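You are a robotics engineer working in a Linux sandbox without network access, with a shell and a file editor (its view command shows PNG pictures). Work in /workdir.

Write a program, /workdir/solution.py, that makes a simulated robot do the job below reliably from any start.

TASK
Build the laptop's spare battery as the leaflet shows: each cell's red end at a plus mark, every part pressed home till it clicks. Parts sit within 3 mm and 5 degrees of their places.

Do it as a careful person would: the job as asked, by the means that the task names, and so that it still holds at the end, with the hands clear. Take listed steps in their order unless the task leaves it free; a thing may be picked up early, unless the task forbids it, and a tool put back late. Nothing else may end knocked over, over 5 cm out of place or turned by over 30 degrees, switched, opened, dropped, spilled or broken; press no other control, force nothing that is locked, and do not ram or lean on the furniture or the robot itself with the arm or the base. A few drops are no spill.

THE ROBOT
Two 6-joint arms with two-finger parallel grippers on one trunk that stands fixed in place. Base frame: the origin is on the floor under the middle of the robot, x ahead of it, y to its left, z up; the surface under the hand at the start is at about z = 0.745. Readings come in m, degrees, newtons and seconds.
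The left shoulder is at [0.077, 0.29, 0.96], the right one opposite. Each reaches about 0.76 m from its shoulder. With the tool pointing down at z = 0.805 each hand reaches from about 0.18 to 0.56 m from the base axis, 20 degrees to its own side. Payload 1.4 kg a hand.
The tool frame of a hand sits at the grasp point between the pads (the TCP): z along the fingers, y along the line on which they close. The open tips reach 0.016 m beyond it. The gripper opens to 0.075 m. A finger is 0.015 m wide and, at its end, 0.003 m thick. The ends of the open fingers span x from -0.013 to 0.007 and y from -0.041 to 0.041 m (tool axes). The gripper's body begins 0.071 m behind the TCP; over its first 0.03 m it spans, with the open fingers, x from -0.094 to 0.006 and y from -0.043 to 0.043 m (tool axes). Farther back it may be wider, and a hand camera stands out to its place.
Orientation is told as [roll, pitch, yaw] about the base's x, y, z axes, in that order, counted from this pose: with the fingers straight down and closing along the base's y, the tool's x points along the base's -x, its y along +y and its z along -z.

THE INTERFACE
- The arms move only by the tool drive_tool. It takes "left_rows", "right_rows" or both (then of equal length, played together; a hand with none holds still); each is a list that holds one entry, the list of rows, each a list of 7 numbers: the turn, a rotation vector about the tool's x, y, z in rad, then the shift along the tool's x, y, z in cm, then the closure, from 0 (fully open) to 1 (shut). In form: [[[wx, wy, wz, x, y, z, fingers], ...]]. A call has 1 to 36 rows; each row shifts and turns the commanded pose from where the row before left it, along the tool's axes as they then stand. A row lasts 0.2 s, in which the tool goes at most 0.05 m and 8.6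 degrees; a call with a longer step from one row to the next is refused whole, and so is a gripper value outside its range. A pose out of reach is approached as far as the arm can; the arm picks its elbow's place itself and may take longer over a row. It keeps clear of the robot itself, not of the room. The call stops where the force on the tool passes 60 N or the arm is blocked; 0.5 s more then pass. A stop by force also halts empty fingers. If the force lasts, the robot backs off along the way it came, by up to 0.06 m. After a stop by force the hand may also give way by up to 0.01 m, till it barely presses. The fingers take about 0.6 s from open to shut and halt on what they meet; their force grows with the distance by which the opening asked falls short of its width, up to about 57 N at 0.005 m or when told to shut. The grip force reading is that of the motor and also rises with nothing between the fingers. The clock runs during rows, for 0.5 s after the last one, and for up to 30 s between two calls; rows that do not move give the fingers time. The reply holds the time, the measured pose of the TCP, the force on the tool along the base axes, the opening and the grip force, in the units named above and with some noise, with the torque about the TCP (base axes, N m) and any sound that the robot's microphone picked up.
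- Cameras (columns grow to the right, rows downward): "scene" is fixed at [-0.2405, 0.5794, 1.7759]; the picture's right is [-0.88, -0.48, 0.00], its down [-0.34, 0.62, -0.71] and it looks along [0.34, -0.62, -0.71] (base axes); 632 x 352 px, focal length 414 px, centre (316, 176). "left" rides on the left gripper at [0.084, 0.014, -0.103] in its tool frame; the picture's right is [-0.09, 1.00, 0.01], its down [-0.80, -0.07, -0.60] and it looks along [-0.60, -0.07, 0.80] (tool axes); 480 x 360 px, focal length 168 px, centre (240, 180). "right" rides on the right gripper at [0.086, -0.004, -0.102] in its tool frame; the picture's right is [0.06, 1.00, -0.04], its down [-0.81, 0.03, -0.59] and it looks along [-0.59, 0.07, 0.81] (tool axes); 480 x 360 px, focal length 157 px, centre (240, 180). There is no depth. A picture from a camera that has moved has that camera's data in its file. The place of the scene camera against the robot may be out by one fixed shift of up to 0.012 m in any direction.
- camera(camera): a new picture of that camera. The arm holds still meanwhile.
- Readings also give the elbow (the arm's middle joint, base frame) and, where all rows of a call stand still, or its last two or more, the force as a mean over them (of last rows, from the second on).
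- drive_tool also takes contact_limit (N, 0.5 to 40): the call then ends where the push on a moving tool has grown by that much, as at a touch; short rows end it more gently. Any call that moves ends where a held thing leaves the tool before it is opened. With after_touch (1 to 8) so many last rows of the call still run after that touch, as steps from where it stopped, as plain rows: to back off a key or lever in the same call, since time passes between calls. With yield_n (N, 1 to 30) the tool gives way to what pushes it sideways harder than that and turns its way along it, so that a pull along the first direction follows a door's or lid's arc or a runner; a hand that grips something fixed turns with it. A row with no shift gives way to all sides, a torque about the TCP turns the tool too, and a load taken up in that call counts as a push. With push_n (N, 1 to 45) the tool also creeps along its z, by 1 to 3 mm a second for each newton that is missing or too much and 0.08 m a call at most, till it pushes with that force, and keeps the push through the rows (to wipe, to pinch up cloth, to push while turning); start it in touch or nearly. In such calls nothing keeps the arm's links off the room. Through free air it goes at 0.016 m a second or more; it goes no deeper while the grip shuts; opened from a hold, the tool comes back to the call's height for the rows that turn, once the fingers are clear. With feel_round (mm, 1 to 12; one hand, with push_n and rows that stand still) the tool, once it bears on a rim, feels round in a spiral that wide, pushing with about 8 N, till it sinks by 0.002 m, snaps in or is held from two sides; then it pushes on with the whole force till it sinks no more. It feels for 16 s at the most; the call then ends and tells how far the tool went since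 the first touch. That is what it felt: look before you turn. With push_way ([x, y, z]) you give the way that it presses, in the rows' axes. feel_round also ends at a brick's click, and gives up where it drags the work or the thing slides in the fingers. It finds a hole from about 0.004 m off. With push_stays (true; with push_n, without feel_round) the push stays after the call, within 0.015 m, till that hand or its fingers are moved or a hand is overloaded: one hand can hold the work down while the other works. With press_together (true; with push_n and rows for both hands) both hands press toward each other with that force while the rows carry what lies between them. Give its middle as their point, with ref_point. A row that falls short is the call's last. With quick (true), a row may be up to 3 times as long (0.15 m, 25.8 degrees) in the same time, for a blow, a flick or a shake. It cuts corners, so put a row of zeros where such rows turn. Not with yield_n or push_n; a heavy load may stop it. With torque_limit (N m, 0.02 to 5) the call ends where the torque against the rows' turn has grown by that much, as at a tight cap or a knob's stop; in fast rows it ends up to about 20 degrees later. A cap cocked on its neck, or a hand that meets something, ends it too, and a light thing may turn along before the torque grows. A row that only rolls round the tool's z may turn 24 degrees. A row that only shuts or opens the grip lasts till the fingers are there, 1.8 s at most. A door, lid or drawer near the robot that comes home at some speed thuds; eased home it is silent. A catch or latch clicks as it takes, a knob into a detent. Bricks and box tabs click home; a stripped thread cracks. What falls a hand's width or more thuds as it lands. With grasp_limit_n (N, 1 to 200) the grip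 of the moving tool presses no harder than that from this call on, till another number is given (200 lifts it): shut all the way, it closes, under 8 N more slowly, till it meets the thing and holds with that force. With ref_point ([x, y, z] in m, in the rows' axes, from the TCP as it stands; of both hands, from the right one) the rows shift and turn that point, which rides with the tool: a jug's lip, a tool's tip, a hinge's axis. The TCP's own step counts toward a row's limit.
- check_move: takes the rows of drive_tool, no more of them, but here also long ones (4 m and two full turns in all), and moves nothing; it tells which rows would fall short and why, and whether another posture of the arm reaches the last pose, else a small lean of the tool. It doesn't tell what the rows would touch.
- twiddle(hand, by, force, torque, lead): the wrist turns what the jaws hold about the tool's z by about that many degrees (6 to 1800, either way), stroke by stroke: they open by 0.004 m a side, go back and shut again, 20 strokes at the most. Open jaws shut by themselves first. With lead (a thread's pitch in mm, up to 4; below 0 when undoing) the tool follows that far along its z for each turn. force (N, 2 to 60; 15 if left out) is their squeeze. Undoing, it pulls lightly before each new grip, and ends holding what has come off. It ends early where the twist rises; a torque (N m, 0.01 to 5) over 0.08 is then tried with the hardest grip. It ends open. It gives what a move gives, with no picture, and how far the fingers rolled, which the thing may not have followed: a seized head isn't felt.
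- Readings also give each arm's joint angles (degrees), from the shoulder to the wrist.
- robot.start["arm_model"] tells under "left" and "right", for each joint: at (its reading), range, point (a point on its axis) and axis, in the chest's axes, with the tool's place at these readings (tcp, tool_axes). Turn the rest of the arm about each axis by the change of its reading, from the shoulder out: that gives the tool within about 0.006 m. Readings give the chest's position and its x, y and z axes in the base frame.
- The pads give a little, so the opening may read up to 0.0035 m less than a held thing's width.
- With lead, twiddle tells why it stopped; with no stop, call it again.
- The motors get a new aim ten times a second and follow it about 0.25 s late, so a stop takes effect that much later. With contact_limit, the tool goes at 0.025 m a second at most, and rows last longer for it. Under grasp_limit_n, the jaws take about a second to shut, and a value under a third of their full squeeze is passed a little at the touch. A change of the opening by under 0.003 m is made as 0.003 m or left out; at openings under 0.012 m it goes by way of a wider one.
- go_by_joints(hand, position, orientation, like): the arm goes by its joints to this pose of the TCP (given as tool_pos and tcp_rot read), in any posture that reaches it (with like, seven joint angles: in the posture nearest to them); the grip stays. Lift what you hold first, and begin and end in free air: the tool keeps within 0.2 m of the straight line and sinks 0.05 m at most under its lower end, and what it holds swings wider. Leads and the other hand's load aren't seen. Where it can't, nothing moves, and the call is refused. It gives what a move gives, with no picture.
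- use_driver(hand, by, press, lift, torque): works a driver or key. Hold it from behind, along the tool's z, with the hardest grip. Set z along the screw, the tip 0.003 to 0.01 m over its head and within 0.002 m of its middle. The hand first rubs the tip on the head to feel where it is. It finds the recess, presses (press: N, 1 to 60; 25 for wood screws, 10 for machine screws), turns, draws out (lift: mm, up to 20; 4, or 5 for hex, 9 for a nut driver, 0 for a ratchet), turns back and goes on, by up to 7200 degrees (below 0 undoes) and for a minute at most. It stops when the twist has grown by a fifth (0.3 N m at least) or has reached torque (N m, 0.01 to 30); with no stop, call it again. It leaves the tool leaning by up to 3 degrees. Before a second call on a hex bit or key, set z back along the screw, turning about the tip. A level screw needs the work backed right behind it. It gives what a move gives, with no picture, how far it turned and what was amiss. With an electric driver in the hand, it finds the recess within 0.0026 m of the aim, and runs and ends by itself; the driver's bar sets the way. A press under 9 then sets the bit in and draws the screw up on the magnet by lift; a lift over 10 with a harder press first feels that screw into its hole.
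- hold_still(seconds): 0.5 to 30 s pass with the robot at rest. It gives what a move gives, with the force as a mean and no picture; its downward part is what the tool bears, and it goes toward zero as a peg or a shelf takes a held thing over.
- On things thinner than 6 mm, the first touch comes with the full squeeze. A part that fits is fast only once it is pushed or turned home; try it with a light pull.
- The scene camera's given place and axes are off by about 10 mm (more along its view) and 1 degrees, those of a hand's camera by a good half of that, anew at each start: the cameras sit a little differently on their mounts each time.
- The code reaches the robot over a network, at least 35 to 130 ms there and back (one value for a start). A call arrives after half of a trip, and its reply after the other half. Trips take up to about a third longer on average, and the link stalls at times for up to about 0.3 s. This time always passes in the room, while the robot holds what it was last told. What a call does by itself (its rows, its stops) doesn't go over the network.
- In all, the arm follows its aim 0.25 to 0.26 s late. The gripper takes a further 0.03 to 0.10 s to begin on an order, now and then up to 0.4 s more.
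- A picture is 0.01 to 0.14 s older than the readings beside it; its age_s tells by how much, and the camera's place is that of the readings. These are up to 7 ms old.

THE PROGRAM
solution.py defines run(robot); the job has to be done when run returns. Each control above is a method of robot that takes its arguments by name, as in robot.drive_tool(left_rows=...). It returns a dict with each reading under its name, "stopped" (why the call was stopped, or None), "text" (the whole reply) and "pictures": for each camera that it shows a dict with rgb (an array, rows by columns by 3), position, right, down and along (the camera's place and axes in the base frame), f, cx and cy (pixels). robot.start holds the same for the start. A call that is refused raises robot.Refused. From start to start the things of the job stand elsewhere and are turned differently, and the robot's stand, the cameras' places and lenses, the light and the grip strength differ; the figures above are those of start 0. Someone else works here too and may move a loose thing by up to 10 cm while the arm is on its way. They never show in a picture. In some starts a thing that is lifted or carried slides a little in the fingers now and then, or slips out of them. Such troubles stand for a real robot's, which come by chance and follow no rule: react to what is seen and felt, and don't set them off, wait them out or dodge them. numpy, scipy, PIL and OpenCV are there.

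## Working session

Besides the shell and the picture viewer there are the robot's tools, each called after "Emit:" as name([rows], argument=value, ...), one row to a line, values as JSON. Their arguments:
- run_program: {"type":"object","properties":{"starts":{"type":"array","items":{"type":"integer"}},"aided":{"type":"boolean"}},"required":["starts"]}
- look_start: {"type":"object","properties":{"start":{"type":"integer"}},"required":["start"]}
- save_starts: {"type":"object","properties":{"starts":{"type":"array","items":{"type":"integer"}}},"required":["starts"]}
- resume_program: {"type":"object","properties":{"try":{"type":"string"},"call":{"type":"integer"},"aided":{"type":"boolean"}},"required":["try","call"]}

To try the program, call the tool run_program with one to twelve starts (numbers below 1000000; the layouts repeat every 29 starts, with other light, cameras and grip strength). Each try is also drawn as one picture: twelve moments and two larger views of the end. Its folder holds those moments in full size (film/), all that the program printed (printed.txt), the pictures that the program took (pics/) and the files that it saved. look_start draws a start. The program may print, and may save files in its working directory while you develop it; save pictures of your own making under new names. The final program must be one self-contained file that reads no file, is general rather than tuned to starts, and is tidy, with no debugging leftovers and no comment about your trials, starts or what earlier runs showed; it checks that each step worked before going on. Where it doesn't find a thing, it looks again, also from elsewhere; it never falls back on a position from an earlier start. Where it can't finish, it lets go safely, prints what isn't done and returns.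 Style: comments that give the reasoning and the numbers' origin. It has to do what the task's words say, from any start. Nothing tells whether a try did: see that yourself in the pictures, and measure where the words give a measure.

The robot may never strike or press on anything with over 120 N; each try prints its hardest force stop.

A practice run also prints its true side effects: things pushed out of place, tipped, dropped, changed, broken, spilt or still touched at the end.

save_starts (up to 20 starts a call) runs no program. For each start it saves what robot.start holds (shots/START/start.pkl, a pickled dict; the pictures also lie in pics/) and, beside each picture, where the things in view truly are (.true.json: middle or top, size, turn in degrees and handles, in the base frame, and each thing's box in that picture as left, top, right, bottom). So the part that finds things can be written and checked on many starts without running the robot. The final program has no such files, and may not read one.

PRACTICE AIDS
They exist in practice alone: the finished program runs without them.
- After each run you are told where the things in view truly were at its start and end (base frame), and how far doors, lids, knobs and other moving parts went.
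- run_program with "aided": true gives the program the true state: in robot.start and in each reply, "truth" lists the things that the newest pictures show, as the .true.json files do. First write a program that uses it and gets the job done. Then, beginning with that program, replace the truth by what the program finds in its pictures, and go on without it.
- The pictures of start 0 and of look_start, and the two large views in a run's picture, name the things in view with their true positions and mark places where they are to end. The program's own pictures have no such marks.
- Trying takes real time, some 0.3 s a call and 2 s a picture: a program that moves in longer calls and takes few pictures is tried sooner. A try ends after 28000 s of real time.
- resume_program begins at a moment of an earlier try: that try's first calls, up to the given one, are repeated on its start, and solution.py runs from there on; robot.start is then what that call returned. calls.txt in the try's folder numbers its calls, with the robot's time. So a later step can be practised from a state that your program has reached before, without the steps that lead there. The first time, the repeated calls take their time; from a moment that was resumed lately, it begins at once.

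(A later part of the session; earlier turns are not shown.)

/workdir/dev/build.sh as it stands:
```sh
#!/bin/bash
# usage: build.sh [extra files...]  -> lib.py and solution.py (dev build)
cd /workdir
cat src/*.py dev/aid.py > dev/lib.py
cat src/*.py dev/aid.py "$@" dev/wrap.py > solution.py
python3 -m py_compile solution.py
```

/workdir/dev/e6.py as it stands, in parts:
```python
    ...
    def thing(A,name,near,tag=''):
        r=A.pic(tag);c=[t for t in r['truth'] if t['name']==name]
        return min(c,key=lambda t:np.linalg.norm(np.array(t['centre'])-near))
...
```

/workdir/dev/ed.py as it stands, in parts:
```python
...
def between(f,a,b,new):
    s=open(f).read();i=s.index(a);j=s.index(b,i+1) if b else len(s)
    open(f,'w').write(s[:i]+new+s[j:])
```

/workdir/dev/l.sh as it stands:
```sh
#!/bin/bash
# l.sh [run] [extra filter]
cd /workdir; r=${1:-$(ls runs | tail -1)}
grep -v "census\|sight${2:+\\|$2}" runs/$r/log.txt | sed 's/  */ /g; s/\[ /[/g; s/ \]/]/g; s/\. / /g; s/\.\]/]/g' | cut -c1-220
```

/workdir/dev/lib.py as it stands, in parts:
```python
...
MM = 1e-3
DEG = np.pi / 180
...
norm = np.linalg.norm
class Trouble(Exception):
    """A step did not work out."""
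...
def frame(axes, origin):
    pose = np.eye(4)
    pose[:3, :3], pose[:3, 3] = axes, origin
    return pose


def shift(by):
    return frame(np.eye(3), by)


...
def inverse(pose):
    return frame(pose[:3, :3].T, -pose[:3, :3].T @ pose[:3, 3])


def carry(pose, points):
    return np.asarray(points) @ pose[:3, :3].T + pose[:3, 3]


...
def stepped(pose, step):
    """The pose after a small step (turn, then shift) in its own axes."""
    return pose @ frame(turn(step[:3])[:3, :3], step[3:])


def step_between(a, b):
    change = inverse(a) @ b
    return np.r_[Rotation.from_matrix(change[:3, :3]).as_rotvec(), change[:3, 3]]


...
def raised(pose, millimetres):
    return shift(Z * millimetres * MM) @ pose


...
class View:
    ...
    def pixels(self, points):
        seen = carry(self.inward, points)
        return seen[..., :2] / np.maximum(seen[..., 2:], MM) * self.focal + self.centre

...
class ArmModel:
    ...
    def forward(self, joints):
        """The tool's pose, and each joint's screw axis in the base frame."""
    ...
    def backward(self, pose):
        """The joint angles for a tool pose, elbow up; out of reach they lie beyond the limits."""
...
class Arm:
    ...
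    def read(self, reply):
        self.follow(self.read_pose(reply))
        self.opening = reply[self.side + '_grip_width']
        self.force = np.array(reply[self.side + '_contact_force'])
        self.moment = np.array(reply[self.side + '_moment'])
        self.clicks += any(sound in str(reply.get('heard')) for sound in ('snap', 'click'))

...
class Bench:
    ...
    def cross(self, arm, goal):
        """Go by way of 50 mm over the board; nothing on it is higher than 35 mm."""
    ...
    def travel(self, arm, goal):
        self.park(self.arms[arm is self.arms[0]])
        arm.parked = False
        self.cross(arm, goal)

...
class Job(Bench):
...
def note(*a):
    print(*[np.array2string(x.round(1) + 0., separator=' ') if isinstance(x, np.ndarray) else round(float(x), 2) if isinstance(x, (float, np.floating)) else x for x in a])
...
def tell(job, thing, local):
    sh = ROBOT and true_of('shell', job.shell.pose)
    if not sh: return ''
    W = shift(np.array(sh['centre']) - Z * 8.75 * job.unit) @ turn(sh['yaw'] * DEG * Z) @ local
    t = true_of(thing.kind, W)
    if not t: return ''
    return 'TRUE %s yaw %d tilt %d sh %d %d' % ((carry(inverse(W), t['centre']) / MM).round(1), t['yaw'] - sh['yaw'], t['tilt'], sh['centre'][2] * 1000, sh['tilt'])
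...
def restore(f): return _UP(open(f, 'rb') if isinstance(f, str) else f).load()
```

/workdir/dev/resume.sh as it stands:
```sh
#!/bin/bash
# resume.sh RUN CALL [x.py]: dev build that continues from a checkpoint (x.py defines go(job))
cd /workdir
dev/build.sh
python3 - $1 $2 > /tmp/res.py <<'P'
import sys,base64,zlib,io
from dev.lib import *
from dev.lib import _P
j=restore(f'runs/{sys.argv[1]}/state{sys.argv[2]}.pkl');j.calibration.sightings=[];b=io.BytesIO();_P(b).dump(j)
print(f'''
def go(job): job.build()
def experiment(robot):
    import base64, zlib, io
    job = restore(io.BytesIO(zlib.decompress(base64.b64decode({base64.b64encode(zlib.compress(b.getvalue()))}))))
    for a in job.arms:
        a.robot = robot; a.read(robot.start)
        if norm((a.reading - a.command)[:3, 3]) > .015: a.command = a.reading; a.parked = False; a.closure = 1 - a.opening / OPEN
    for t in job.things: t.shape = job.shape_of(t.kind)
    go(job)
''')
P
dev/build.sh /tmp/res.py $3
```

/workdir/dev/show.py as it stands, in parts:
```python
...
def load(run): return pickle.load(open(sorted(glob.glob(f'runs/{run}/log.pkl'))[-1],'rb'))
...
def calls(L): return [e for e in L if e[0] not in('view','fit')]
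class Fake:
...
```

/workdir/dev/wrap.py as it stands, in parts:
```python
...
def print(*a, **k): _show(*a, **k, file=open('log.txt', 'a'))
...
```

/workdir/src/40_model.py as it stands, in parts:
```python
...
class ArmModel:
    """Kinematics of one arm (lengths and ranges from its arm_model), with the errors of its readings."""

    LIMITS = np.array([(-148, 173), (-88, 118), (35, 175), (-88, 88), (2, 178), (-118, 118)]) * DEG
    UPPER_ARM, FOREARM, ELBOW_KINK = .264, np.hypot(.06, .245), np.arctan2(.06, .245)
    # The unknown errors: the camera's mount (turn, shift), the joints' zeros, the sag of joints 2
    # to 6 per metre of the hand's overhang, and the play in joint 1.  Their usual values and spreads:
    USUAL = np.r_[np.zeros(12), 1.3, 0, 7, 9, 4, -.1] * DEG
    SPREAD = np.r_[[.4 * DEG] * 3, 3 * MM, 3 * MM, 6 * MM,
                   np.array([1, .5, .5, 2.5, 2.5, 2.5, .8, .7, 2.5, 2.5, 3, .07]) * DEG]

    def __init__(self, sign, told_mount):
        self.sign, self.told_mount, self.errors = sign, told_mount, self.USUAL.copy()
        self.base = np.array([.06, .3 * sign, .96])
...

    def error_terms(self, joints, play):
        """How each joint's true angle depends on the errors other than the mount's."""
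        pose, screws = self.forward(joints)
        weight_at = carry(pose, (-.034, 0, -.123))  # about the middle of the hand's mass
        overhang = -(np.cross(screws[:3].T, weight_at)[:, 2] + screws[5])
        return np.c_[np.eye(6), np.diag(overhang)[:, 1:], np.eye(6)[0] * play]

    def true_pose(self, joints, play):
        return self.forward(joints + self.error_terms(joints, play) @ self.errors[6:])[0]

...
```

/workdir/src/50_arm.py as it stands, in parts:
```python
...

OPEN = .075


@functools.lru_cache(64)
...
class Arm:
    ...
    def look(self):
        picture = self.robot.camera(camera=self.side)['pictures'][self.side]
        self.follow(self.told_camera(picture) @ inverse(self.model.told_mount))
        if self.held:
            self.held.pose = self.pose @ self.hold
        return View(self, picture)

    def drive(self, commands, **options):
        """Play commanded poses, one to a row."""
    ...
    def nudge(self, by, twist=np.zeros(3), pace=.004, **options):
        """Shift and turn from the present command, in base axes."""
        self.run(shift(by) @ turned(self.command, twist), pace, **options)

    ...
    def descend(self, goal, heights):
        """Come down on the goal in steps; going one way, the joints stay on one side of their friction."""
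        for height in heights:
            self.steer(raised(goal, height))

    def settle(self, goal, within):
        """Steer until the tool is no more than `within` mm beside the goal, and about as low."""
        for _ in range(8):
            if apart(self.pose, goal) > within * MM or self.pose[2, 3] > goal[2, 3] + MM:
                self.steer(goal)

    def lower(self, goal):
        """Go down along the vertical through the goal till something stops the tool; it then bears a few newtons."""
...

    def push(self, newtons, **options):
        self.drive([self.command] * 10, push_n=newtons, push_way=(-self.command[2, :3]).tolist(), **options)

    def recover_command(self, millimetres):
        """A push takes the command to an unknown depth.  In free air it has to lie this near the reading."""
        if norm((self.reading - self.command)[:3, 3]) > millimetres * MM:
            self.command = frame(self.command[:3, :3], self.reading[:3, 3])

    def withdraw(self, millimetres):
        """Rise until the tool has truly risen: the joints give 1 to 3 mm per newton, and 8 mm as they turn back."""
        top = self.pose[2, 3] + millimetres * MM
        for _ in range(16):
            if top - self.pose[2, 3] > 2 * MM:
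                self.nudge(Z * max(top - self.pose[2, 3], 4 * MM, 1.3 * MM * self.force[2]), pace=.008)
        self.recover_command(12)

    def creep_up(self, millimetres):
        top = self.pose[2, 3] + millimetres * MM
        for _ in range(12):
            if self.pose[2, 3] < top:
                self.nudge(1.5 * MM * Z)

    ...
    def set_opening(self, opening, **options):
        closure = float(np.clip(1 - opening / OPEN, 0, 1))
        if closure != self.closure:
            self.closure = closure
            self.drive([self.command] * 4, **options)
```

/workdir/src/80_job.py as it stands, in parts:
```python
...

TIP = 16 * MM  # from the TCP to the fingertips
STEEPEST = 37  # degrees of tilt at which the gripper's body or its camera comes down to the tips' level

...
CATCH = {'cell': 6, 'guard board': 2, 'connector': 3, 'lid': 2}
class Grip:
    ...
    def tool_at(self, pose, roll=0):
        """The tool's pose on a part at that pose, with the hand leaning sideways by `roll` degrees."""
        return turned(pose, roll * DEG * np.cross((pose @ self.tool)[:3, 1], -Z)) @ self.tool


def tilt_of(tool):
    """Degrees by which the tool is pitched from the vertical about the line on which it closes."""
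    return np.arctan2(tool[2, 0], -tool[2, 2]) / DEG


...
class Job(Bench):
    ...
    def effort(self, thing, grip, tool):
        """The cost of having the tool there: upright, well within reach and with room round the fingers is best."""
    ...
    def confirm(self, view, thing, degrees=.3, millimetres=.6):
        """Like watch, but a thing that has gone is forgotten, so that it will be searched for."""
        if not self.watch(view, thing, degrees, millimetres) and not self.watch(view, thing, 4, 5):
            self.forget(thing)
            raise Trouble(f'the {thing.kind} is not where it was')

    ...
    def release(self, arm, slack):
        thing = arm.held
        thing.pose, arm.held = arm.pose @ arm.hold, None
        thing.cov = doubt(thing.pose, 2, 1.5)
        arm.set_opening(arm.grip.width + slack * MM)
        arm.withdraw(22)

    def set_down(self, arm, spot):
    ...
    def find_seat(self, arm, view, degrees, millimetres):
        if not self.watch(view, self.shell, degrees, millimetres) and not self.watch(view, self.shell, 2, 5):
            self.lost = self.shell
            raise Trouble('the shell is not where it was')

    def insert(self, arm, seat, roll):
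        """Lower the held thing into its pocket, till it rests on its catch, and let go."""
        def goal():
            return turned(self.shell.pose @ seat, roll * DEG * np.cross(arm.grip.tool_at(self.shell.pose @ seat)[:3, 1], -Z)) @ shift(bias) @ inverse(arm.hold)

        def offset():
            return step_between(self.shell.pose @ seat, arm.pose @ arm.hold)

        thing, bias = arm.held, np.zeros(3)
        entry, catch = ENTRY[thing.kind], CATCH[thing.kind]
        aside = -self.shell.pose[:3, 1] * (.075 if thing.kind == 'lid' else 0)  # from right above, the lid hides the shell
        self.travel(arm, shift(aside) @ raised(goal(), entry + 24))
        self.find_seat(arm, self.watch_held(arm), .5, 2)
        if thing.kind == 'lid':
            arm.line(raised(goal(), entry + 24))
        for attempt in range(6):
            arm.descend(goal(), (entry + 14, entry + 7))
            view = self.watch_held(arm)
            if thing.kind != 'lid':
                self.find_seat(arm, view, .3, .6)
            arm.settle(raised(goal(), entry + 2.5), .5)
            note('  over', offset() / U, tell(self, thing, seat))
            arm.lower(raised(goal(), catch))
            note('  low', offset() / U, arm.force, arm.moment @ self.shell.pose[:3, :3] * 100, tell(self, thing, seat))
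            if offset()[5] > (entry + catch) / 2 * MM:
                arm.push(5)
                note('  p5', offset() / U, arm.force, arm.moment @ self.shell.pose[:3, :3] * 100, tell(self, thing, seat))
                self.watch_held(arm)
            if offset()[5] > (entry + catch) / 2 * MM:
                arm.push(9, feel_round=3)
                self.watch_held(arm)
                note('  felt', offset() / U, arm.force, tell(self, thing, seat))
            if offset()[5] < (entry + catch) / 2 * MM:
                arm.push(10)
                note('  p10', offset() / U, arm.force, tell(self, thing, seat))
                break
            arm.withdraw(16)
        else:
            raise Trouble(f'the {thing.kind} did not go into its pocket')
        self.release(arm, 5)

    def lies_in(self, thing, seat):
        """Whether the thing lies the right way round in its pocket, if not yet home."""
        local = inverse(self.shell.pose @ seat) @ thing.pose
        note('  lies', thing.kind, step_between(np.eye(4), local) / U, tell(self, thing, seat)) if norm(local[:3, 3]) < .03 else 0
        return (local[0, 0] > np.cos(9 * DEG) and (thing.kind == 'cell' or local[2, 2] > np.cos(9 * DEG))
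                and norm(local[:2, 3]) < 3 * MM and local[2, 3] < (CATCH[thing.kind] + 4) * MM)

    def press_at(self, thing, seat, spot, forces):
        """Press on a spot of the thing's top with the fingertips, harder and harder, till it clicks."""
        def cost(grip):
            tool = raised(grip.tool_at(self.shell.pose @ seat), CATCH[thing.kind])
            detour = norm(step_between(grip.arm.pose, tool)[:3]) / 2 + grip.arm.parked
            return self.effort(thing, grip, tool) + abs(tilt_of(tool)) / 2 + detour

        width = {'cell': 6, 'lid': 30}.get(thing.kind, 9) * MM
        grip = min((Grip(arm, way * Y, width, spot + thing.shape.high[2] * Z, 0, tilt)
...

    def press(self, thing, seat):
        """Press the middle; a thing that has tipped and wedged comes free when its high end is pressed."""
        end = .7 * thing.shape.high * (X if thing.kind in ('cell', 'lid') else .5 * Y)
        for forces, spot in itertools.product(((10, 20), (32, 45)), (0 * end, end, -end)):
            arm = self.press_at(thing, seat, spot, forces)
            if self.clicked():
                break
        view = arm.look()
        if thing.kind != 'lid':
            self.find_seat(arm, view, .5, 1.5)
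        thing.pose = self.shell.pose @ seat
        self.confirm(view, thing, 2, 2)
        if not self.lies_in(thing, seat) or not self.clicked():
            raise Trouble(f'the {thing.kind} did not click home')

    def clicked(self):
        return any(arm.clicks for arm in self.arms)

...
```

Emit:
resume_program(try="020_start1", call=70, aided=true)

```text
start 1: the program ran to its end; ended at 722 s after 452 calls; force stops 0; side effects: none; picture: runs/022_start1/film.png
truly, at the start (base frame, m): battery cell middle [0.375, 0.365, 0.758], turned 42.0 degrees; battery cell middle [0.419, 0.338, 0.758], turned 85.0 degrees; battery cell middle [0.535, 0.363, 0.758], turned 91.0 degrees; battery cell middle [0.381, 0.187, 0.758], turned -43.0 degrees; battery cell middle [0.452, 0.171, 0.758], turned -53.0 degrees; battery cell middle [0.498, 0.258, 0.758], turned -5.0 degrees; guard board middle [0.306, -0.281, 0.757], turned 109.0 degrees; battery connector middle [0.414, -0.219, 0.756], turned -144.0 degrees; battery lid middle [0.499, -0.262, 0.758], turned 78.0 degrees; water bottle middle [0.039, 0.697, 0.951], turned 43.0 degrees; lid middle [0.039, 0.697, 1.054], turned 43.0 degrees; teal battery work board middle [0.446, 0.007, 0.746], turned -94.0 degrees; battery shell middle [0.485, 0.005, 0.758], turned -94.0 degrees
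truly, at the end (base frame, m): battery cell middle [0.48, 0.087, 0.761], turned -94.0 degrees; battery cell middle [0.498, 0.021, 0.761], turned -94.0 degrees; battery cell middle [0.503, 0.085, 0.761], turned -95.0 degrees; battery cell middle [0.493, -0.043, 0.762], turned -95.0 degrees; battery cell middle [0.469, -0.041, 0.768], turned -92.0 degrees; battery cell middle [0.475, 0.023, 0.761], turned -94.0 degrees; guard board middle [0.306, -0.281, 0.757], turned 109.0 degrees; battery connector middle [0.414, -0.219, 0.756], turned -141.0 degrees; battery lid middle [0.499, -0.262, 0.758], turned 78.0 degrees; battery shell middle [0.485, 0.004, 0.758], turned -94.0 degrees; teal battery work board middle [0.446, 0.007, 0.746], turned -94.0 degrees; battery leaflet middle [0.783, -0.101, 0.872], turned -111.0 degrees; lid middle [0.039, 0.697, 1.054], turned 43.0 degrees; water bottle middle [0.039, 0.697, 0.951], turned 43.0 degrees
nstall
    if self.advance(kind, seat):
       ~~~~~~~~~~~~^^^^^^^^^^^^
  File "solution.py", line 1423, in advance
    self.press(thing, seat)
    ~~~~~~~~~~^^^^^^^^^^^^^
  File "solution.py", line 1380, in press
    arm = self.press_at(thing, seat, spot, forces)
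  File "solution.py", line 1362, in press_at
    raise Trouble(f'the {thing.kind} lies askew')
<run_path>.Trouble: the cell lies askew
```

```bash
cd /workdir && dev/l.sh "" " watch\| held\|  z "
```

```text
===== cell call 0 t 120
PLAN cell 3.0 3.0 left [0 1 0] -0.14 0 0 False
 grip 15.8 16.95 [-0.1 -0.2 -0.1 0.3 0.7 2.5]
 over [0 0.2 0.1 -0.2 -0.4 13.4] TRUE [0 -1.4 12.4] yaw 0 tilt 2 sh 758 0
 low [0.3 0 0.1 -0.1 0.2 6.5] [1.8 -1.6 5.2] [-11.4 4.1 3.1] TRUE [-1 -1.5 7.4] yaw 0 tilt 2 sh 758 0
 p10 [0.5 -0.1 0.1 0.1 0.5 5.8] [0.6 -0.6 9.8] TRUE [-1 -1.5 7.4] yaw 0 tilt 1 sh 758 0
 lies cell [0.7 0.9 0.6 -0.5 0.2 7.2] TRUE [-0.8 -0 7.4] yaw -1 tilt 2 sh 758 0
 press [0 0 0] 10 [-3.6 1.7 6.9] [-0.4 -0.1 0 -0.8 0.5 -2.5] TRUE [-0.8 -0 2.4] yaw -1 tilt 1 sh 758 0
 [56] ['heard: snap']
 press [0 0 0] 20 [-3 1 15.8] [-0.9 0.5 -0.4 0.6 1.6 1.4] TRUE [-0.8 -0 0.4] yaw -1 tilt 1 sh 758 0
 lies cell [-0.1 -0.7 0.8 0.2 0.4 -1.4] TRUE [-0.8 1 0.4] yaw -1 tilt 0 sh 758 0
===== cell call 62 t 0
PLAN cell 4.49 4.29 left [0 -1 0] 0.11 0 0 False
 grip 15.8 16.95 [0 -0.1 -0.2 0.3 0.4 0.9]
 over [0 0.1 -0.1 0.5 0.1 16.2] TRUE [-1.2 0.3 15.4] yaw 0 tilt 11 sh 758 0
 low [0 0 0.1 0.5 -0.3 10.9] [3 -1.9 1.4] [-5.8 10.6 3.2] TRUE [-2.1 -0.7 10.4] yaw 0 tilt 12 sh 758 0
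 p5 [-0.1 0 0.1 0.7 0 10] [-0.7 0.3 5.9] [-2.4 19.8 2.3] TRUE [-2.1 0.3 10.4] yaw 0 tilt 12 sh 758 0
 p10 [0.2 -0.5 0 0.7 -0.1 8.1] [-1.5 0.3 8.7] TRUE [-1.1 -0.7 9.4] yaw 0 tilt 12 sh 758 0
 lies cell [-0.4 10.1 0.4 1.5 -0.3 10.5] TRUE [-0.2 0.4 7.4] yaw 0 tilt 18 sh 758 0
TROUBLE the cell lies askew
 lies cell [-0.4 10.1 0.4 1.5 -0.3 10.5] TRUE [-0.2 0.4 7.4] yaw 0 tilt 18 sh 758 0
PLAN cell 7.5 7.02 left [0 -1 0] 0.44 0 0 False
 grip 15.8 16.95 [-0.1 -0.2 -0.1 0 -0.6 -0.2]
 over [-0.1 0.1 0 0.6 -1.3 13.3] TRUE [-1.2 0.3 12.4] yaw 0 tilt 14 sh 758 0
 low [0.3 -0.6 -0.1 1 0.9 6] [-0.3 -0.1 5.4] [0.5 6.1 -4.9] TRUE [-0.2 1.4 6.4] yaw 0 tilt 14 sh 758 0
 p10 [0.3 -0.6 -0.1 1.3 0.8 4.1] [-2.7 1.3 9.5] TRUE [-0.2 0.4 5.4] yaw 0 tilt 14 sh 758 0
 lies cell [0.1 4.8 0 0.5 0.1 7.1] TRUE [-0.2 0.4 5.4] yaw 0 tilt 12 sh 758 0
 press [0 0 0] 10 [-0.7 1.2 4.4] [0.4 0 0.3 -0.2 -0.8 -1.9] TRUE [-0.2 0.4 2.4] yaw -1 tilt 13 sh 758 0
 [155] ['heard: snap']
 press [0 0 0] 20 [-4 4.5 16.8] [0.4 0.7 0.7 1.9 -1.3 2.4] TRUE [0.8 0.4 0.4] yaw -1 tilt 19 sh 758 0
 lies cell [0.1 0.2 -0.5 0 0.2 0.8] TRUE [-0.4 0.1 0.4] yaw 0 tilt 19 sh 758 0
===== cell call 161 t 0
PLAN cell 7.63 3.56 right [0 -1 0] -10.09 20 0 False
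 grip 16.2 16.95 [0.6 0.3 -0.3 -0.2 -2.6 1.8]
 over [-0.1 0.4 0.1 -1.1 0.2 14.3] TRUE [-1.5 -0.3 15.4] yaw -1 tilt 27 sh 758 0
 low [-0.1 0 -0.1 0.2 0.5 6.3] [0.6 -0.7 2.7] [-1.9 -1.2 1] TRUE [-0.5 -0.3 7.4] yaw -1 tilt 27 sh 758 0
 p10 [0 0.1 -0.1 0.1 0.5 4] [-1.4 -1.3 7.5] TRUE [-0.5 -0.3 6.4] yaw -1 tilt 27 sh 758 0
 lies cell [-0.2 3.2 -1.1 -2.4 0.1 6.7] TRUE [-0.7 0.6 6.4] yaw -1 tilt 26 sh 758 0
 press [0 0 0] 10 [0.3 0.5 8.6] [0.4 -0.1 0.1 -2 -1.6 -3] TRUE [-0.7 0.6 5.4] yaw -1 tilt 27 sh 758 0
 press [0 0 0] 20 [-2.2 -0.6 14.2] [0.8 0.2 0.3 -0.7 -2.5 -0.4] TRUE [-0.7 0.6 5.4] yaw -1 tilt 26 sh 758 0
 lies cell [-0.1 5.3 -0.8 -1.5 0.1 6.3] TRUE [-0.7 0.6 5.4] yaw -1 tilt 26 sh 758 0
 press [20.7 0 0] 10 [2 1.4 8] [0.6 0.1 0 -1.3 -1.9 0] TRUE [-0.7 0.6 5.4] yaw -1 tilt 26 sh 758 0
 press [20.7 0 0] 20 [-3.6 0.3 15.8] [1.2 0.6 0 -0.5 -1.9 3.2] TRUE [-0.5 -0.3 4.4] yaw -1 tilt 22 sh 758 0
 lies cell [-0.8 6.9 -0.3 -1.5 -0.1 5.6] TRUE [-0.5 -0.3 5.4] yaw -1 tilt 21 sh 758 0
 press [-20.7 0 0] 10 [0.5 1.4 8.5] [0.3 0 0.3 -0.7 -0.4 -3.6] TRUE [-0.5 -0.3 4.4] yaw -1 tilt 21 sh 758 0
 [250] ['heard: snap']
 press [-20.7 0 0] 20 [-2.6 -2 13.8] [0.9 -0.2 0.5 0.2 -0.5 4.9] TRUE [0.5 -0.2 0.4] yaw -1 tilt 18 sh 758 0
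 lies cell [0.4 0.5 -0.4 -2.2 0 0.7] TRUE [0.5 -0.2 0.4] yaw -1 tilt 17 sh 758 0
===== cell call 256 t 0
PLAN cell 2.98 2.98 left [0 1 0] -0.18 0 0 False
 grip 15.8 16.95 [-0.2 0.2 0.1 0.8 0.8 0.8]
 over [0.1 0 0.3 -1.1 0.1 14.9] TRUE [0.4 1.4 12.4] yaw 1 tilt 8 sh 758 0
 low [0.1 -0.1 0 -0.3 0.9 14.3] [-1.6 1.1 2.3] [-2.5 -8.2 0.1] TRUE [1.3 2.5 12.4] yaw 0 tilt 8 sh 758 0
 p5 [-0.1 0.2 0 -1 0.7 7.6] [-0.9 0.5 3.7] [-7.9 -2.5 1.1] TRUE [-0.6 1.4 6.4] yaw 0 tilt 8 sh 758 0
 p10 [-0.1 0.5 0 -0.8 0.4 6] [-1 -0.3 8.4] TRUE [-0.6 1.4 5.4] yaw 0 tilt 8 sh 758 0
 lies cell [-0.3 0.8 -0.1 -0.8 -0.1 5.6] TRUE [-0.4 -1.1 5.4] yaw 1 tilt 8 sh 758 0
 press [0 0 0] 10 [-0.1 -1.2 9.3] [-0.1 0.2 -0.2 -0.2 1 -5.7] TRUE [-0.4 -0.1 5.4] yaw 1 tilt 6 sh 758 0
 [303] ['heard: snap']
 press [0 0 0] 20 [-4.5 0.8 16.7] [-0.6 1 -0.4 0.8 1 1.1] TRUE [-0.4 -0.1 0.4] yaw 1 tilt 3 sh 758 0
 lies cell [-0.1 -0.4 -0.9 0.1 -0.3 -0.8] TRUE [-0.4 -0.1 0.4] yaw 1 tilt 3 sh 758 0
===== cell call 308 t 0
PLAN cell 4.17 3.84 left [0 1 0] -10.09 0 0 False
 grip 15.8 16.95 [-0.1 -0.1 0 0.4 1 -0.8]
 over [0.1 0 0 0.5 0 14.2] TRUE [1.3 -0.5 13.4] yaw 0 tilt 8 sh 758 0
 low [0.1 0 0.1 -0.7 0.4 7.1] [2.2 -0.7 4.4] [-7.2 2.4 -2] TRUE [-0.8 0.4 6.4] yaw 0 tilt 9 sh 758 0
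 p10 [0.2 0 0.2 -0.6 0.8 2.3] [-1.7 1.2 8.4] TRUE [-0.8 0.4 3.4] yaw 0 tilt 9 sh 758 0
 lies cell [0.8 1 0.2 -0.1 0.3 4.1] TRUE [-0.8 0.4 3.4] yaw 1 tilt 9 sh 758 0
 [354] ['heard: snap']
 press [0 0 0] 10 [-0.6 1.2 3.9] [0.3 0.3 0 1.5 -0.6 0.1] TRUE [0.2 0.5 0.4] yaw 1 tilt 11 sh 758 0
 lies cell [0.2 -0.2 0.4 0.3 0.2 0.7] TRUE [0.2 0.5 0.4] yaw 1 tilt 11 sh 758 0
===== cell call 358 t 0
PLAN cell 6.86 3.41 left [0 1 0] -9.97 0 -10 False
 grip 15.8 16.95 [0.1 -0.1 -0.1 -0.1 -0.9 2.1]
 over [10 0.1 0 -0.5 -0.9 11.4] TRUE [0.1 -1 11.4] yaw 0 tilt 20 sh 758 0
 low [10.2 -0.1 -0.3 0.7 1 12.5] [-0.2 0.1 1.7] [-5.4 -7.5 1] TRUE [1.9 1.1 12.4] yaw 0 tilt 21 sh 758 0
 p5 [10.1 0 -0.2 -0.5 1.5 5.4] [-4.8 2.2 5.7] [-2.5 6.8 0.1] TRUE [-0.3 1.1 6.4] yaw -1 tilt 21 sh 758 0
 p10 [10.2 -0.1 -0.2 -0.4 1.7 4.7] [-2.9 0.1 8.6] TRUE [-0.3 1.1 6.4] yaw -1 tilt 21 sh 758 0
 lies cell [10.6 0.1 -1.5 -3.6 1.5 5.5] TRUE [-0.9 1.7 8.4] yaw -1 tilt 26 sh 760 4
TROUBLE the cell lies askew
 lies cell [10.6 0.1 -1.5 -3.6 1.5 5.5] TRUE [-0.9 1.7 8.4] yaw -1 tilt 26 sh 760 4
PLAN cell 7.79 7.79 right [0 -1 0] -0.07 0 0 False
 grip 15.8 16.95 [0 0.4 -0.1 0.6 0.4 1.2]
 over [0.2 -0.4 0.1 -0.4 -0.7 18.3] TRUE [1.3 -0.1 20.4] yaw 0 tilt 46 sh 760 4
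 low [0.2 0.2 0 -0.8 0.9 5.5] [0.2 -1 5.6] [-4.4 4.7 -3.9] TRUE [0.1 1.8 8.4] yaw 0 tilt 47 sh 760 4
 p10 [0.3 0.3 0 -1 1.2 4.8] [2 0.3 10.4] TRUE [-0.9 1.7 9.4] yaw 0 tilt 47 sh 759 4
 lies cell [0.4 8 2.2 0.7 -0.6 9.5] TRUE [-0.9 -1.1 7.4] yaw 2 tilt 29 sh 758 0
 press [0 0 0] 10 [1 1.1 9] [0.4 -0.2 -0.1 -0.5 -0.4 -5.6] TRUE [0.1 -1 7.4] yaw 2 tilt 28 sh 758 0
 press [0 0 0] 20 [0.5 1 16.2] [1.1 0.4 0.1 0.2 -0.8 -4] TRUE [0.1 -1 6.4] yaw 2 tilt 26 sh 758 0
 lies cell [0.1 9.7 1.9 1.1 -0.6 8] TRUE [-0.9 -1.1 7.4] yaw 2 tilt 27 sh 758 0
TROUBLE the cell lies askew
Traceback (most recent call last):
 File "solution.py", line 1528, in run
 try: _run(ROBOT)
 ~~~~^^^^^^^
 File "solution.py", line 1496, in experiment
 go(job)
 ~~^^^^^
 File "solution.py", line 1488, in go
 def go(job): job.build()
 ~~~~~~~~~^^
 File "solution.py", line 1446, in build
 self.install(kind, seat)
 ~~~~~~~~~~~~^^^^^^^^^^^^
 File "solution.py", line 1435, in install
 if self.advance(kind, seat):
 ~~~~~~~~~~~~^^^^^^^^^^^^
 File "solution.py", line 1423, in advance
 self.press(thing, seat)
 ~~~~~~~~~~^^^^^^^^^^^^^
 File "solution.py", line 1380, in press
 arm = self.press_at(thing, seat, spot, forces)
 File "solution.py", line 1362, in press_at
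 raise Trouble(f'the {thing.kind} lies askew')
<run_path>.Trouble: the cell lies askew

cpu 21
```

```bash
cd /workdir && cat > dev/esf.py <<'P'
from dev.show import *
for f in ('1/state175','4/state182','5/state187'):
    j=restore(f'runs/018_start{f}.pkl');c=j.calibration;D=[];V=[]
    for view,t,local,inf in c.sightings:
        if t.kind!='lid':continue
        pose=view.camera@frame(local[:3,:3],local[:3,3]*c.scale)
        for s in (1,-1):
            a,b,m=view.pixels(carry(pose,np.array([(-80,18.5*s,8.8),(20,18.5*s,8.8),(0,0,8.8)])*c.scale*MM))
            u=(b-a)/norm(b-a);n=u[::-1]*(1,-1);n*=np.sign(n@(m-a))
            g=np.dstack(np.meshgrid(np.arange(480),np.arange(360)))-a;d=g@n;l=g@u;k=(abs(d)<3)&(l>0)&(l<norm(b-a))
            if k.sum()<100: continue
            v=view.rgb[k][:,1];d=d[k];l=l[k]
            from scipy.optimize import least_squares
            r=least_squares(lambda p:p[0]+p[1]*np.tanh((d-p[2]-p[3]*l)/p[4])-v,[120,80,0,0,.7],loss='soft_l1').x
            if norm(b-a)>60: D+=list(d-r[2]-r[3]*l);V+=list(v)
    D,V=np.array(D),np.array(V)
    print(f,np.array([np.median(V[abs(D-x)<.125]) for x in np.arange(-2.5,2.6,.25)]).round())
P
python3 -m dev.esf
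```

```text
1/state175 [ 62.  61.  60.  58.  56.  55.  60.  76.  96. 116. 140. 161. 215. 224. 231. 234. 241. 241. 241. 239. 237.]
4/state182 [ 53.  52.  50.  49.  46.  44.  46.  54.  74.  85. 113. 145. 187. 202. 200. 198. 195. 194. 191. 189. 188.]
5/state187 [ 57.  56.  55.  53.  51.  52.  57.  71.  94. 114. 130. 154. 182. 202. 212. 217. 220. 221. 220. 219. 217.]
```

```bash
cd /workdir && cat > dev/kk.py <<'P'
from dev.show import *
L=load(sys.argv[1]);C=calls(L);job=Job(Fake(L[0][2]))
for n,e in enumerate(C):
    if e[0]!='drive_tool':continue
    k=list(e[1])[0];a=job.arms[k[0]=='r']
    for r in e[1][k][0]: a.command=stepped(a.command,np.array(r[:6])/(1,1,1,100,100,100))
    a.read(e[2])
    if int(sys.argv[2])<=n<=int(sys.argv[3]):
        p,S=a.model.forward(a.joints);tau=S.T@np.r_[a.moment+np.cross(p[:3,3],a.force),a.force]
        print(n,a.force,'tau',-tau,'Kdq',(a.model.backward(a.command)-a.joints)*(80,80,80,10,10,10))
P
python3 -m dev.kk 020_start1 98 102;python3 -m dev.kk 020_start1 148 169 | head -3;  python3 - <<'P'
from dev.show import *
L=load('020_start1');C=calls(L);job=Job(Fake(L[0][2]));a=job.arms[0]
a.read(C[164][2]);cmd=a.reading;cm={164:cmd}
for n in range(164,154,-1):
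    for r in C[n][1]['left_rows'][0][::-1]: cmd=cmd@inverse(stepped(np.eye(4),np.array(r[:6])/(1,1,1,100,100,100)))
    cm[n-1]=cmd
cmd=cm[164]
for n in range(166,170):
    for r in C[n][1]['left_rows'][0]: cmd=stepped(cmd,np.array(r[:6])/(1,1,1,100,100,100))
    cm[n]=cmd
for n in (154,155,156,157,158,159,169):
    a.read(C[n][2]);p,S=a.model.forward(a.joints);tau=S.T@np.r_[a.moment+np.cross(p[:3,3],a.force),a.force]
    print(n,a.force,'tau',-tau,'Kdq',(a.model.backward(cm[n])-a.joints)*(80,80,80,10,10,10))
P
```

```text
98 [-2.4  1.9  0.9] tau [ 0.32 -0.09 -0.65 -0.73 -0.04 -0.11] Kdq [-0.23  1.14 -1.21  0.05  0.01 -0.01]
99 [ 1.4 -0.7  3.8] tau [0.   2.12 1.4  0.38 0.06 0.05] Kdq [-0.19  1.83 -1.09  0.02  0.02 -0.02]
101 [-1.4  1.7  4.1] tau [ 0.43  1.66  0.45 -0.47 -0.13 -0.05] Kdq [-0.17  2.46  0.01 -0.18  0.02 -0.02]
102 [0.2 0.6 0. ] tau [ 0.29 -0.05 -0.07 -0.06 -0.1   0.02] Kdq [-0.27  2.64  0.01 -0.21  0.02 -0.02]
148 [ 4.3 -1.9  0.5] tau [ 0.08  1.    1.52  1.14 -0.    0.2 ] Kdq [-0.4   1.03 -0.68  0.07 -0.03 -0.07]
149 [ 1.3 -0.5  1.6] tau [ 0.07  0.96  0.78  0.31 -0.02  0.04] Kdq [-0.18  1.15 -0.93  0.08 -0.03 -0.07]
150 [ 2.7 -0.5  7.5] tau [ 0.35  3.91  2.55  0.55 -0.17  0.11] Kdq [-0.43  1.   -1.56  0.2  -0.05 -0.05]
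154 [-10.6   3.9  40.5] tau [-0.65 16.78  5.89 -3.37 -0.3  -0.47] Kdq [-0.29 18.52  5.97 -3.09 -0.32 -0.35]
155 [-5.9  1.5 33.1] tau [-0.61 14.22  5.75 -1.98 -0.21 -0.34] Kdq [-0.2  14.12  6.21 -2.47 -0.3  -0.35]
156 [-5.5  1.6 24.6] tau [-0.43 10.4   4.01 -1.66 -0.15 -0.33] Kdq [-0.2  11.59  5.07 -1.75 -0.3  -0.34]
157 [-2.8  1.9 20.4] tau [ 0.28  8.88  3.77 -1.01 -0.39 -0.19] Kdq [-0.29  9.09  4.11 -1.27 -0.31 -0.33]
158 [-1.5  0.2 14.8] tau [-0.21  6.65  3.09 -0.44 -0.2  -0.09] Kdq [-0.26  6.8   3.05 -0.84 -0.29 -0.22]
159 [ 0.6 -0.4 10.1] tau [-0.04  4.84  2.63  0.12 -0.17  0.01] Kdq [-0.18  4.85  1.71 -0.42 -0.28 -0.15]
169 [-10.5   7.   27. ] tau [ 0.48  8.23  0.46 -4.37  0.96  0.72] Kdq [ 0.88  9.48  0.89 -4.23  0.77  0.8 ]
```

```bash
cd /workdir && python3 - <<'P'
from dev.ed import *
between('src/40_model.py','    def error_terms','    def true_pose','''    def levers(self, joints, point):
        """The lever that a downward force at a point of the tool has on each joint."""
        pose, screws = self.forward(joints)
        return -(np.cross(screws[:3].T, carry(pose, point))[:, 2] + screws[5])

    def error_terms(self, joints, play):
        """How each joint's true angle depends on the errors other than the mount's."""
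        overhang = self.levers(joints, (-.034, 0, -.123))  # about the middle of the hand's mass
        return np.c_[np.eye(6), np.diag(overhang)[:, 1:], np.eye(6)[0] * play]

''')
sub('src/40_model.py',"    # The unknown errors","    STIFFNESS = np.array([80, 80, 80, 10, 10, 10])  # N m per radian, from forces read against deflections\n    # The unknown errors")
sub('src/80_job.py',"TIP = 16 * MM  # from the TCP to the fingertips\n","")
sub('src/50_arm.py',"OPEN = .075\n","OPEN = .075\nTIP = 16 * MM  # from the TCP to the fingertips\n")
between('src/50_arm.py','    def push(','    def recover_command','''    def push(self, newtons):
        """From a touch, press straight down: each soft joint is aimed as far beyond its place as that takes."""
        start = self.model.backward(self.command)
        end = self.joints + newtons * self.model.levers(self.joints, TIP * Z) / self.model.STIFFNESS
        count = int(abs(end - start).max() / (1.5 * DEG)) + 2
        self.drive([self.model.forward(start + (end - start) * min(1, row / count))[0] for row in range(1, count + 4)])

    def feel(self, newtons, radius):
        self.drive([self.command] * 10, push_n=newtons, push_way=(-self.command[2, :3]).tolist(), feel_round=radius)

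''')
between('src/50_arm.py','    def withdraw(','    def creep_up','''    def withdraw(self, millimetres, way=Z):
        """Rise until the tool has truly risen: the joints give about 8 mm before they turn back."""
        if self.force[2] > 3:
            self.push(0)
        top = self.pose[2, 3] + millimetres * MM
        for _ in range(16):
            if top - self.pose[2, 3] > 2 * MM:
                self.nudge(way * max(top - self.pose[2, 3], 4 * MM), pace=.008)
        self.recover_command(12)

''')
sub('src/80_job.py',"""        arm.set_opening(arm.grip.width + slack * MM)
        arm.withdraw(22)
""","""        arm.push(0)
        arm.set_opening(arm.grip.width + slack * MM)
        arm.withdraw(22, Z - arm.pose[2, 1] * arm.pose[:3, 1])  # along the pads, so that they hook nothing
""")
between('src/80_job.py','            if offset()[5] > (entry + catch) / 2 * MM:\n                arm.push(5)','        else:\n            raise Trouble(f\'the {thing.kind} did not go','''            arm.push(5)
            lever = carry(inverse(arm.pose @ arm.hold), arm.pose[:3, 3] + np.cross(Z, arm.moment) / max(arm.force[2], 3))
            note('  p5', offset() / U, arm.force, lever[:2] / MM, tell(self, thing, seat))
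            if offset()[5] < (catch + 3) * MM:
                break
            if thing.kind == 'cell' and abs(lever[0]) > .015:
                bias[0] = bias[0] / 2 - MM * np.sign(lever[0])
            arm.withdraw(16)
''')
between('src/80_job.py','    def press_at(','    def clicked','''    def press(self, thing, seat, forces):
        """Press on the thing's top with the fingertips, harder and harder, till it clicks."""
        def cost(grip):
            tool = raised(grip.tool_at(self.shell.pose @ seat), CATCH[thing.kind])
            detour = norm(step_between(grip.arm.pose, tool)[:3]) / 2 + grip.arm.parked
            return self.effort(thing, grip, tool) + abs(tilt_of(tool)) / 2 + detour

        def inspect():
            view = arm.look()
            if thing.kind != 'lid':
                self.find_seat(arm, view, .5, 2)
            self.confirm(view, thing, 3, 2)
            if not self.lies_in(thing, seat):
                raise Trouble(f'the {thing.kind} lies askew')

        width = {'cell': 6, 'lid': 30}.get(thing.kind, 9) * MM
        grip = min((Grip(arm, way * Y, width, thing.shape.high[2] * Z, 0, tilt)
                    for arm, way, tilt in itertools.product(self.arms, (1, -1), range(-30, 31, 10))), key=cost)
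        arm, catch = grip.arm, CATCH[thing.kind]
        self.travel(arm, raised(grip.tool_at(self.shell.pose @ seat), 30))
        for most in (22, 32, 32, 52, 52):
            inspect()
            if self.clicked():
                return
            # A thing that has tipped wedges under a press on its middle, but comes free under one on its high end.
            slope = (inverse(self.shell.pose) @ thing.pose)[2, 0]
            spot = X * np.sign(slope) * (abs(slope) > 4 * DEG) * .6 * thing.shape.high
            goal = grip.tool_at(self.shell.pose @ seat @ shift(spot))
            arm.set_opening(width)
            arm.descend(goal, (catch + 12, catch + 6))
            arm.settle(raised(goal, catch + 4), 1)
            arm.lower(raised(goal, catch))
            note('  touch', step_between(goal, arm.pose) / U, tell(self, thing, seat))
            for newtons in range(12, most + 1, 10):
                if not self.clicked():
                    arm.push(newtons)
                    note('  press', spot[0] / MM, newtons, arm.force, step_between(goal, arm.pose) / U, tell(self, thing, seat))
            arm.withdraw(30)
            arm.set_opening(.035)
            if self.clicked():
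                thing.pose = self.shell.pose @ seat
        inspect()
        if not self.clicked():
            raise Trouble(f'the {thing.kind} did not click home')

''')
sub('src/80_job.py',"def press(self, thing, seat, forces)","def press(self, thing, seat)",
"thing, bias = arm.held, np.zeros(3)","thing, bias = arm.held, X * (arm.held.kind == 'cell') * arm.hold[0, 0] * .7 * MM",
"note('  low', offset() / U, arm.force, arm.moment @ self.shell.pose[:3, :3] * 100,","note('  low', offset()[3:] / MM,")
P
dev/resume.sh 022_start1 358; head -3 runs/022_start1/calls.txt; wc -l runs/022_start1/calls.txt
```

```text
1 3.8 s drive_tool
2 9.3 s drive_tool
3 9.4 s camera
522 runs/022_start1/calls.txt
```

Emit:
resume_program(try="022_start1", call=428, aided=true)

```text
start 1: the program ran to its end; ended at 963 s after 272 calls; force stops 0; side effects: none; picture: runs/023_start1/film.png
truly, at the start (base frame, m): battery cell middle [0.375, 0.365, 0.758], turned 42.0 degrees; battery cell middle [0.419, 0.338, 0.758], turned 85.0 degrees; battery cell middle [0.535, 0.363, 0.758], turned 91.0 degrees; battery cell middle [0.381, 0.187, 0.758], turned -43.0 degrees; battery cell middle [0.452, 0.171, 0.758], turned -53.0 degrees; battery cell middle [0.498, 0.258, 0.758], turned -5.0 degrees; guard board middle [0.306, -0.281, 0.757], turned 109.0 degrees; battery connector middle [0.414, -0.219, 0.756], turned -144.0 degrees; battery lid middle [0.499, -0.262, 0.758], turned 78.0 degrees; water bottle middle [0.039, 0.697, 0.951], turned 43.0 degrees; lid middle [0.039, 0.697, 1.054], turned 43.0 degrees; teal battery work board middle [0.446, 0.007, 0.746], turned -94.0 degrees; battery shell middle [0.485, 0.005, 0.758], turned -94.0 degrees
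truly, at the end (base frame, m): battery cell middle [0.479, 0.087, 0.761], turned -93.0 degrees; battery cell middle [0.498, 0.021, 0.761], turned -94.0 degrees; battery cell middle [0.503, 0.085, 0.761], turned -94.0 degrees; battery cell middle [0.494, -0.044, 0.761], turned -94.0 degrees; battery cell middle [0.47, -0.042, 0.761], turned -95.0 degrees; battery cell middle [0.475, 0.022, 0.761], turned -94.0 degrees; guard board middle [0.477, -0.085, 0.765], turned -93.0 degrees; battery connector middle [0.414, -0.219, 0.756], turned -141.0 degrees; battery lid middle [0.499, -0.262, 0.758], turned 78.0 degrees; battery shell middle [0.485, 0.004, 0.758], turned -94.0 degrees; teal battery work board middle [0.446, 0.007, 0.746], turned -94.0 degrees; battery leaflet middle [0.783, -0.101, 0.872], turned -111.0 degrees; lid middle [0.039, 0.697, 1.054], turned 43.0 degrees; water bottle middle [0.039, 0.697, 0.951], turned 43.0 degrees
 seat)
    ~~~~~~~~~~~~^^^^^^^^^^^^
  File "solution.py", line 1443, in install
    if self.advance(kind, seat):
       ~~~~~~~~~~~~^^^^^^^^^^^^
  File "solution.py", line 1431, in advance
    self.press(thing, seat)
    ~~~~~~~~~~^^^^^^^^^^^^^
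  File "solution.py", line 1397, in press
    raise Trouble(f'the {thing.kind} did not click home')
<run_path>.Trouble: the guard board did not click home
```

```bash
cd /workdir && dev/l.sh "" " watch\| held\|  z "
```

```text
===== cell call 0 t 594
PLAN cell 6.86 3.41 left [0 1 0] -9.97 0 -10 False
 grip 15.8 16.95 [0 -0.1 -0.2 0.6 0.4 0.2]
 over [10.2 0.3 -0.3 -0.4 -0.2 17.7] TRUE [-2.2 -1 18.4] yaw -1 tilt 19 sh 758 0
 low [0.2 -0.3 6.4] TRUE [-0.2 -0.9 7.4] yaw -1 tilt 19 sh 758 0
 p5 [9.8 0.1 -0.1 0.3 -0.9 5.5] [0.2 -0.5 5.9] [-7 -10.4] TRUE [-0.2 -0.9 7.4] yaw -1 tilt 19 sh 758 0
 lies cell [10.1 -0.4 -0.7 -1.8 0 7.7] TRUE [0 -0.1 7.4] yaw 0 tilt 19 sh 758 0
 touch [0 0 -0.1 -0.5 -0.2 -4.9] TRUE [-0.1 0.9 7.4] yaw 0 tilt 26 sh 758 0
 [50] ['heard: snap']
 press 0.0 12 [1.9 2.2 6.9] [-0.1 -0.6 -0.1 -0.9 1.5 3.7] TRUE [-0.1 0.9 0.4] yaw 0 tilt 29 sh 758 0
 lies cell [0.3 0.7 -0.5 -1.9 0 1.3] TRUE [-0.1 0.9 0.4] yaw 0 tilt 28 sh 758 0
===== guard board call 55 t 0
 identify 60 guard board [16.1 8.9 8.9 7.5] [0 0 1] [295.6 -284.9 757.1]
 identify 65 guard board [33.4 15.9 13.4 13.4] [0 0 1] [295.8 -284.9 758]
PLAN guard board 3.62 3.56 right [0 -1 0] -2.72 0 0 False
 grip 18.0 18.25 [0 0 -0.2 0.9 -0.5 0.9]
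 over [0 0.2 0 -0.1 0.1 12.5] TRUE [3.9 1.5 14] yaw 0 tilt 1 sh 758 0
 low [0.8 0.3 4.4] TRUE [4.9 1.6 6] yaw 0 tilt 1 sh 758 0
 p5 [0.1 -0.1 -0.1 0.4 -0.2 3.7] [0.2 0 5.8] [8.1 -18.7] TRUE [4.9 1.6 6] yaw 0 tilt 1 sh 758 0
 lies guard board [0.1 -0.9 -1.9 1.1 -0.4 5] TRUE [1 0.3 3] yaw 0 tilt 25 sh 758 0
 touch [-0.1 0 0 0.2 0.6 -4.6] TRUE [1 0.3 3] yaw 0 tilt 25 sh 758 0
 press 0.0 12 [2.2 1.2 14.4] [-0.4 0 0 -0.3 1.1 -2.2] TRUE [1 0.3 3] yaw 1 tilt 25 sh 758 0
 press 0.0 22 [0.5 0.8 22.1] [-0.5 -0.1 0.2 -0.3 1.9 0.5] TRUE [1 0.3 2] yaw 1 tilt 25 sh 758 0
 lies guard board [0 -6 -3.3 1.3 -0.2 5.1] TRUE [1 0.3 3] yaw 0 tilt 25 sh 758 0
 touch [-0.1 0.2 0 0.5 0.7 -3] TRUE [1 0.3 3] yaw 0 tilt 25 sh 758 0
 press 5.0 12 [0.9 1 12.8] [-0.1 -0.2 0 -0.1 1.6 -1.1] TRUE [1 0.3 3] yaw 0 tilt 25 sh 758 0
 press 5.0 22 [1.7 0.2 22.5] [-0.2 -0.3 0.1 0.1 2.5 1.6] TRUE [1 0.3 2] yaw 0 tilt 25 sh 758 0
 press 5.0 32 [0.3 0.9 30.5] [-0.9 -0.2 0.1 1.5 6.2 9.2] TRUE [-0 0.2 3] yaw 0 tilt 25 sh 757 0
 lies guard board [0.8 -15 -1.9 1.3 -0.1 5.7] TRUE [-0 0.2 3] yaw 0 tilt 25 sh 758 0
TROUBLE the guard board lies askew
 lies guard board [0.8 -15 -1.9 1.3 -0.1 5.7] TRUE [-0 0.2 3] yaw 0 tilt 25 sh 758 0
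PLAN guard board 4.81 4.81 right [0 -1 0] 3.18 0 0 False
 grip 18.0 18.25 [-0.1 0 -0.2 -0.2 -0.1 0.2]
 over [0.2 0.1 -0.1 -0.5 0.4 9.3] TRUE [1 0.3 9] yaw 1 tilt 1 sh 758 0
 low [-1 -0.3 4.8] TRUE [0.1 -0.8 6] yaw 1 tilt 1 sh 758 0
 p5 [-0.4 0 0 -0.8 -0.9 4.9] [-0.1 -1 3.4] [7.2 -3.3] TRUE [0.1 -0.8 6] yaw 1 tilt 1 sh 758 0
 lies guard board [-2 -0.2 -1.7 -2.2 -0.3 1.9] TRUE [-0.9 -0.8 3] yaw 1 tilt 9 sh 758 0
 touch [0.1 0.1 0.2 0.3 -0.2 0.5] TRUE [-0.9 -0.8 3] yaw 1 tilt 9 sh 758 0
 press 0.0 12 [0.7 0 12.3] [0.1 -0.3 0.2 0 0.8 2.1] TRUE [-0.9 -0.8 3] yaw 1 tilt 9 sh 758 0
 press 0.0 22 [0.3 -0.4 19.7] [0 -0.4 0.2 -0.5 2 4.8] TRUE [-0.9 -1.8 3] yaw 1 tilt 9 sh 758 0
 lies guard board [-2 -0.6 -2.8 -1.3 -0.8 3] TRUE [-0.9 -1.8 3] yaw 1 tilt 9 sh 758 0
 touch [0 0 0.1 -0.3 -0.3 -0.1] TRUE [-0.9 -1.8 3] yaw 1 tilt 9 sh 758 0
 press 0.0 12 [0.4 0 12.1] [-0.3 -0.2 0 -0.7 0.7 1.8] TRUE [0.1 -1.8 3] yaw 1 tilt 9 sh 758 0
 press 0.0 22 [0.2 -0.3 20.2] [-0.4 -0.2 0 -0.8 1.4 4.4] TRUE [0.1 -1.8 3] yaw 1 tilt 9 sh 758 0
 press 0.0 32 [1.6 0.4 29.6] [-1.3 0 -0.1 0.3 4.7 11.4] TRUE [0.1 -0.8 4] yaw 1 tilt 9 sh 757 0
 lies guard board [-2.4 -0.6 -3 -1.4 -1 2.7] TRUE [0.1 -0.8 3] yaw 1 tilt 9 sh 758 0
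 touch [0.5 -0.2 0.1 -0.7 -1.6 0.2] TRUE [0.1 -0.8 3] yaw 1 tilt 9 sh 758 0
 press 0.0 12 [2 1.1 13.5] [0.2 -0.4 0.1 -1.1 -0.3 2.5] TRUE [0.1 -0.8 3] yaw 1 tilt 9 sh 758 0
 press 0.0 22 [0.1 0.7 20.5] [0 -0.4 0.1 -1.6 0.6 5.1] TRUE [0.1 -0.8 3] yaw 1 tilt 9 sh 758 0
 press 0.0 32 [0.4 0.1 29.5] [-1 -0.1 0 -0.1 4.2 12.8] TRUE [0.1 -0.8 4] yaw 1 tilt 9 sh 757 0
 lies guard board [-2.4 -0.7 -2.9 -1.2 -1.1 2.9] TRUE [0.1 -1.8 3] yaw 1 tilt 9 sh 758 0
 touch [0 -0.1 -0.1 -0.4 0.3 0.6] TRUE [0.1 -0.8 3] yaw 1 tilt 9 sh 758 0
 press 0.0 12 [1 -0.2 12.9] [-0.5 -0.2 0 -1 1.2 2.8] TRUE [0.1 -0.8 3] yaw 1 tilt 9 sh 758 0
 press 0.0 22 [-0.7 0.2 19.9] [-0.8 -0.3 0 -1.4 2.2 5.1] TRUE [0.1 -1.8 3] yaw 1 tilt 9 sh 758 0
 press 0.0 32 [1.3 -0.2 29.4] [-1.7 0 0 -0.1 5.7 12.8] TRUE [0.1 -1.8 4] yaw 1 tilt 9 sh 757 0
 press 0.0 42 [0.3 0.2 40] [-2 -0.1 0 -0.3 6.5 15.7] TRUE [0.1 -1.8 4] yaw 1 tilt 9 sh 757 0
 press 0.0 52 [-0.8 -0.8 50] [-2.3 -0.2 -0.1 -0.7 7.3 18.2] TRUE [0.1 -1.8 4] yaw 1 tilt 9 sh 757 0
 lies guard board [-1.6 -0.7 -2.7 -1.7 -1.2 2.4] TRUE [0.1 -1.8 3] yaw 1 tilt 9 sh 758 0
 touch [0.4 0 0.1 -0.4 -0.8 2.3] TRUE [0.1 -1.8 3] yaw 1 tilt 9 sh 758 0
 press 0.0 12 [0.5 -0.4 11.6] [0.2 -0.2 0.1 -0.7 0.1 3.9] TRUE [0.1 -1.8 3] yaw 1 tilt 9 sh 758 0
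 press 0.0 22 [2.1 0.4 22] [0.1 -0.4 0.1 -0.9 1 6.3] TRUE [0.1 -1.8 3] yaw 1 tilt 9 sh 758 0
 press 0.0 32 [0.3 0.1 29.1] [-0.7 -0.1 0.1 0.6 4.7 14] TRUE [0.2 -2.8 4] yaw 1 tilt 9 sh 757 0
 press 0.0 42 [1.4 1.4 42.2] [-0.9 -0.2 0 0.4 5.3 16.9] TRUE [0.1 -1.8 4] yaw 1 tilt 9 sh 757 0
 press 0.0 52 [1.2 1 50.8] [-1.1 -0.3 0 -0.1 6.1 19] TRUE [0.1 -1.8 4] yaw 1 tilt 9 sh 757 0
 lies guard board [-1.8 -0.3 -3.1 -1.7 -1.8 1.9] TRUE [0.1 -1.8 3] yaw 1 tilt 10 sh 758 0
TROUBLE the guard board did not click home
Traceback (most recent call last):
 File "solution.py", line 1536, in run
 try: _run(ROBOT)
 ~~~~^^^^^^^
 File "solution.py", line 1504, in experiment
 go(job)
 ~~^^^^^
 File "solution.py", line 1496, in go
 def go(job): job.build()
 ~~~~~~~~~^^
 File "solution.py", line 1454, in build
 self.install(kind, seat)
 ~~~~~~~~~~~~^^^^^^^^^^^^
 File "solution.py", line 1443, in install
 if self.advance(kind, seat):
 ~~~~~~~~~~~~^^^^^^^^^^^^
 File "solution.py", line 1431, in advance
 self.press(thing, seat)
 ~~~~~~~~~~^^^^^^^^^^^^^
 File "solution.py", line 1397, in press
 raise Trouble(f'the {thing.kind} did not click home')
<run_path>.Trouble: the guard board did not click home

cpu 13
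```

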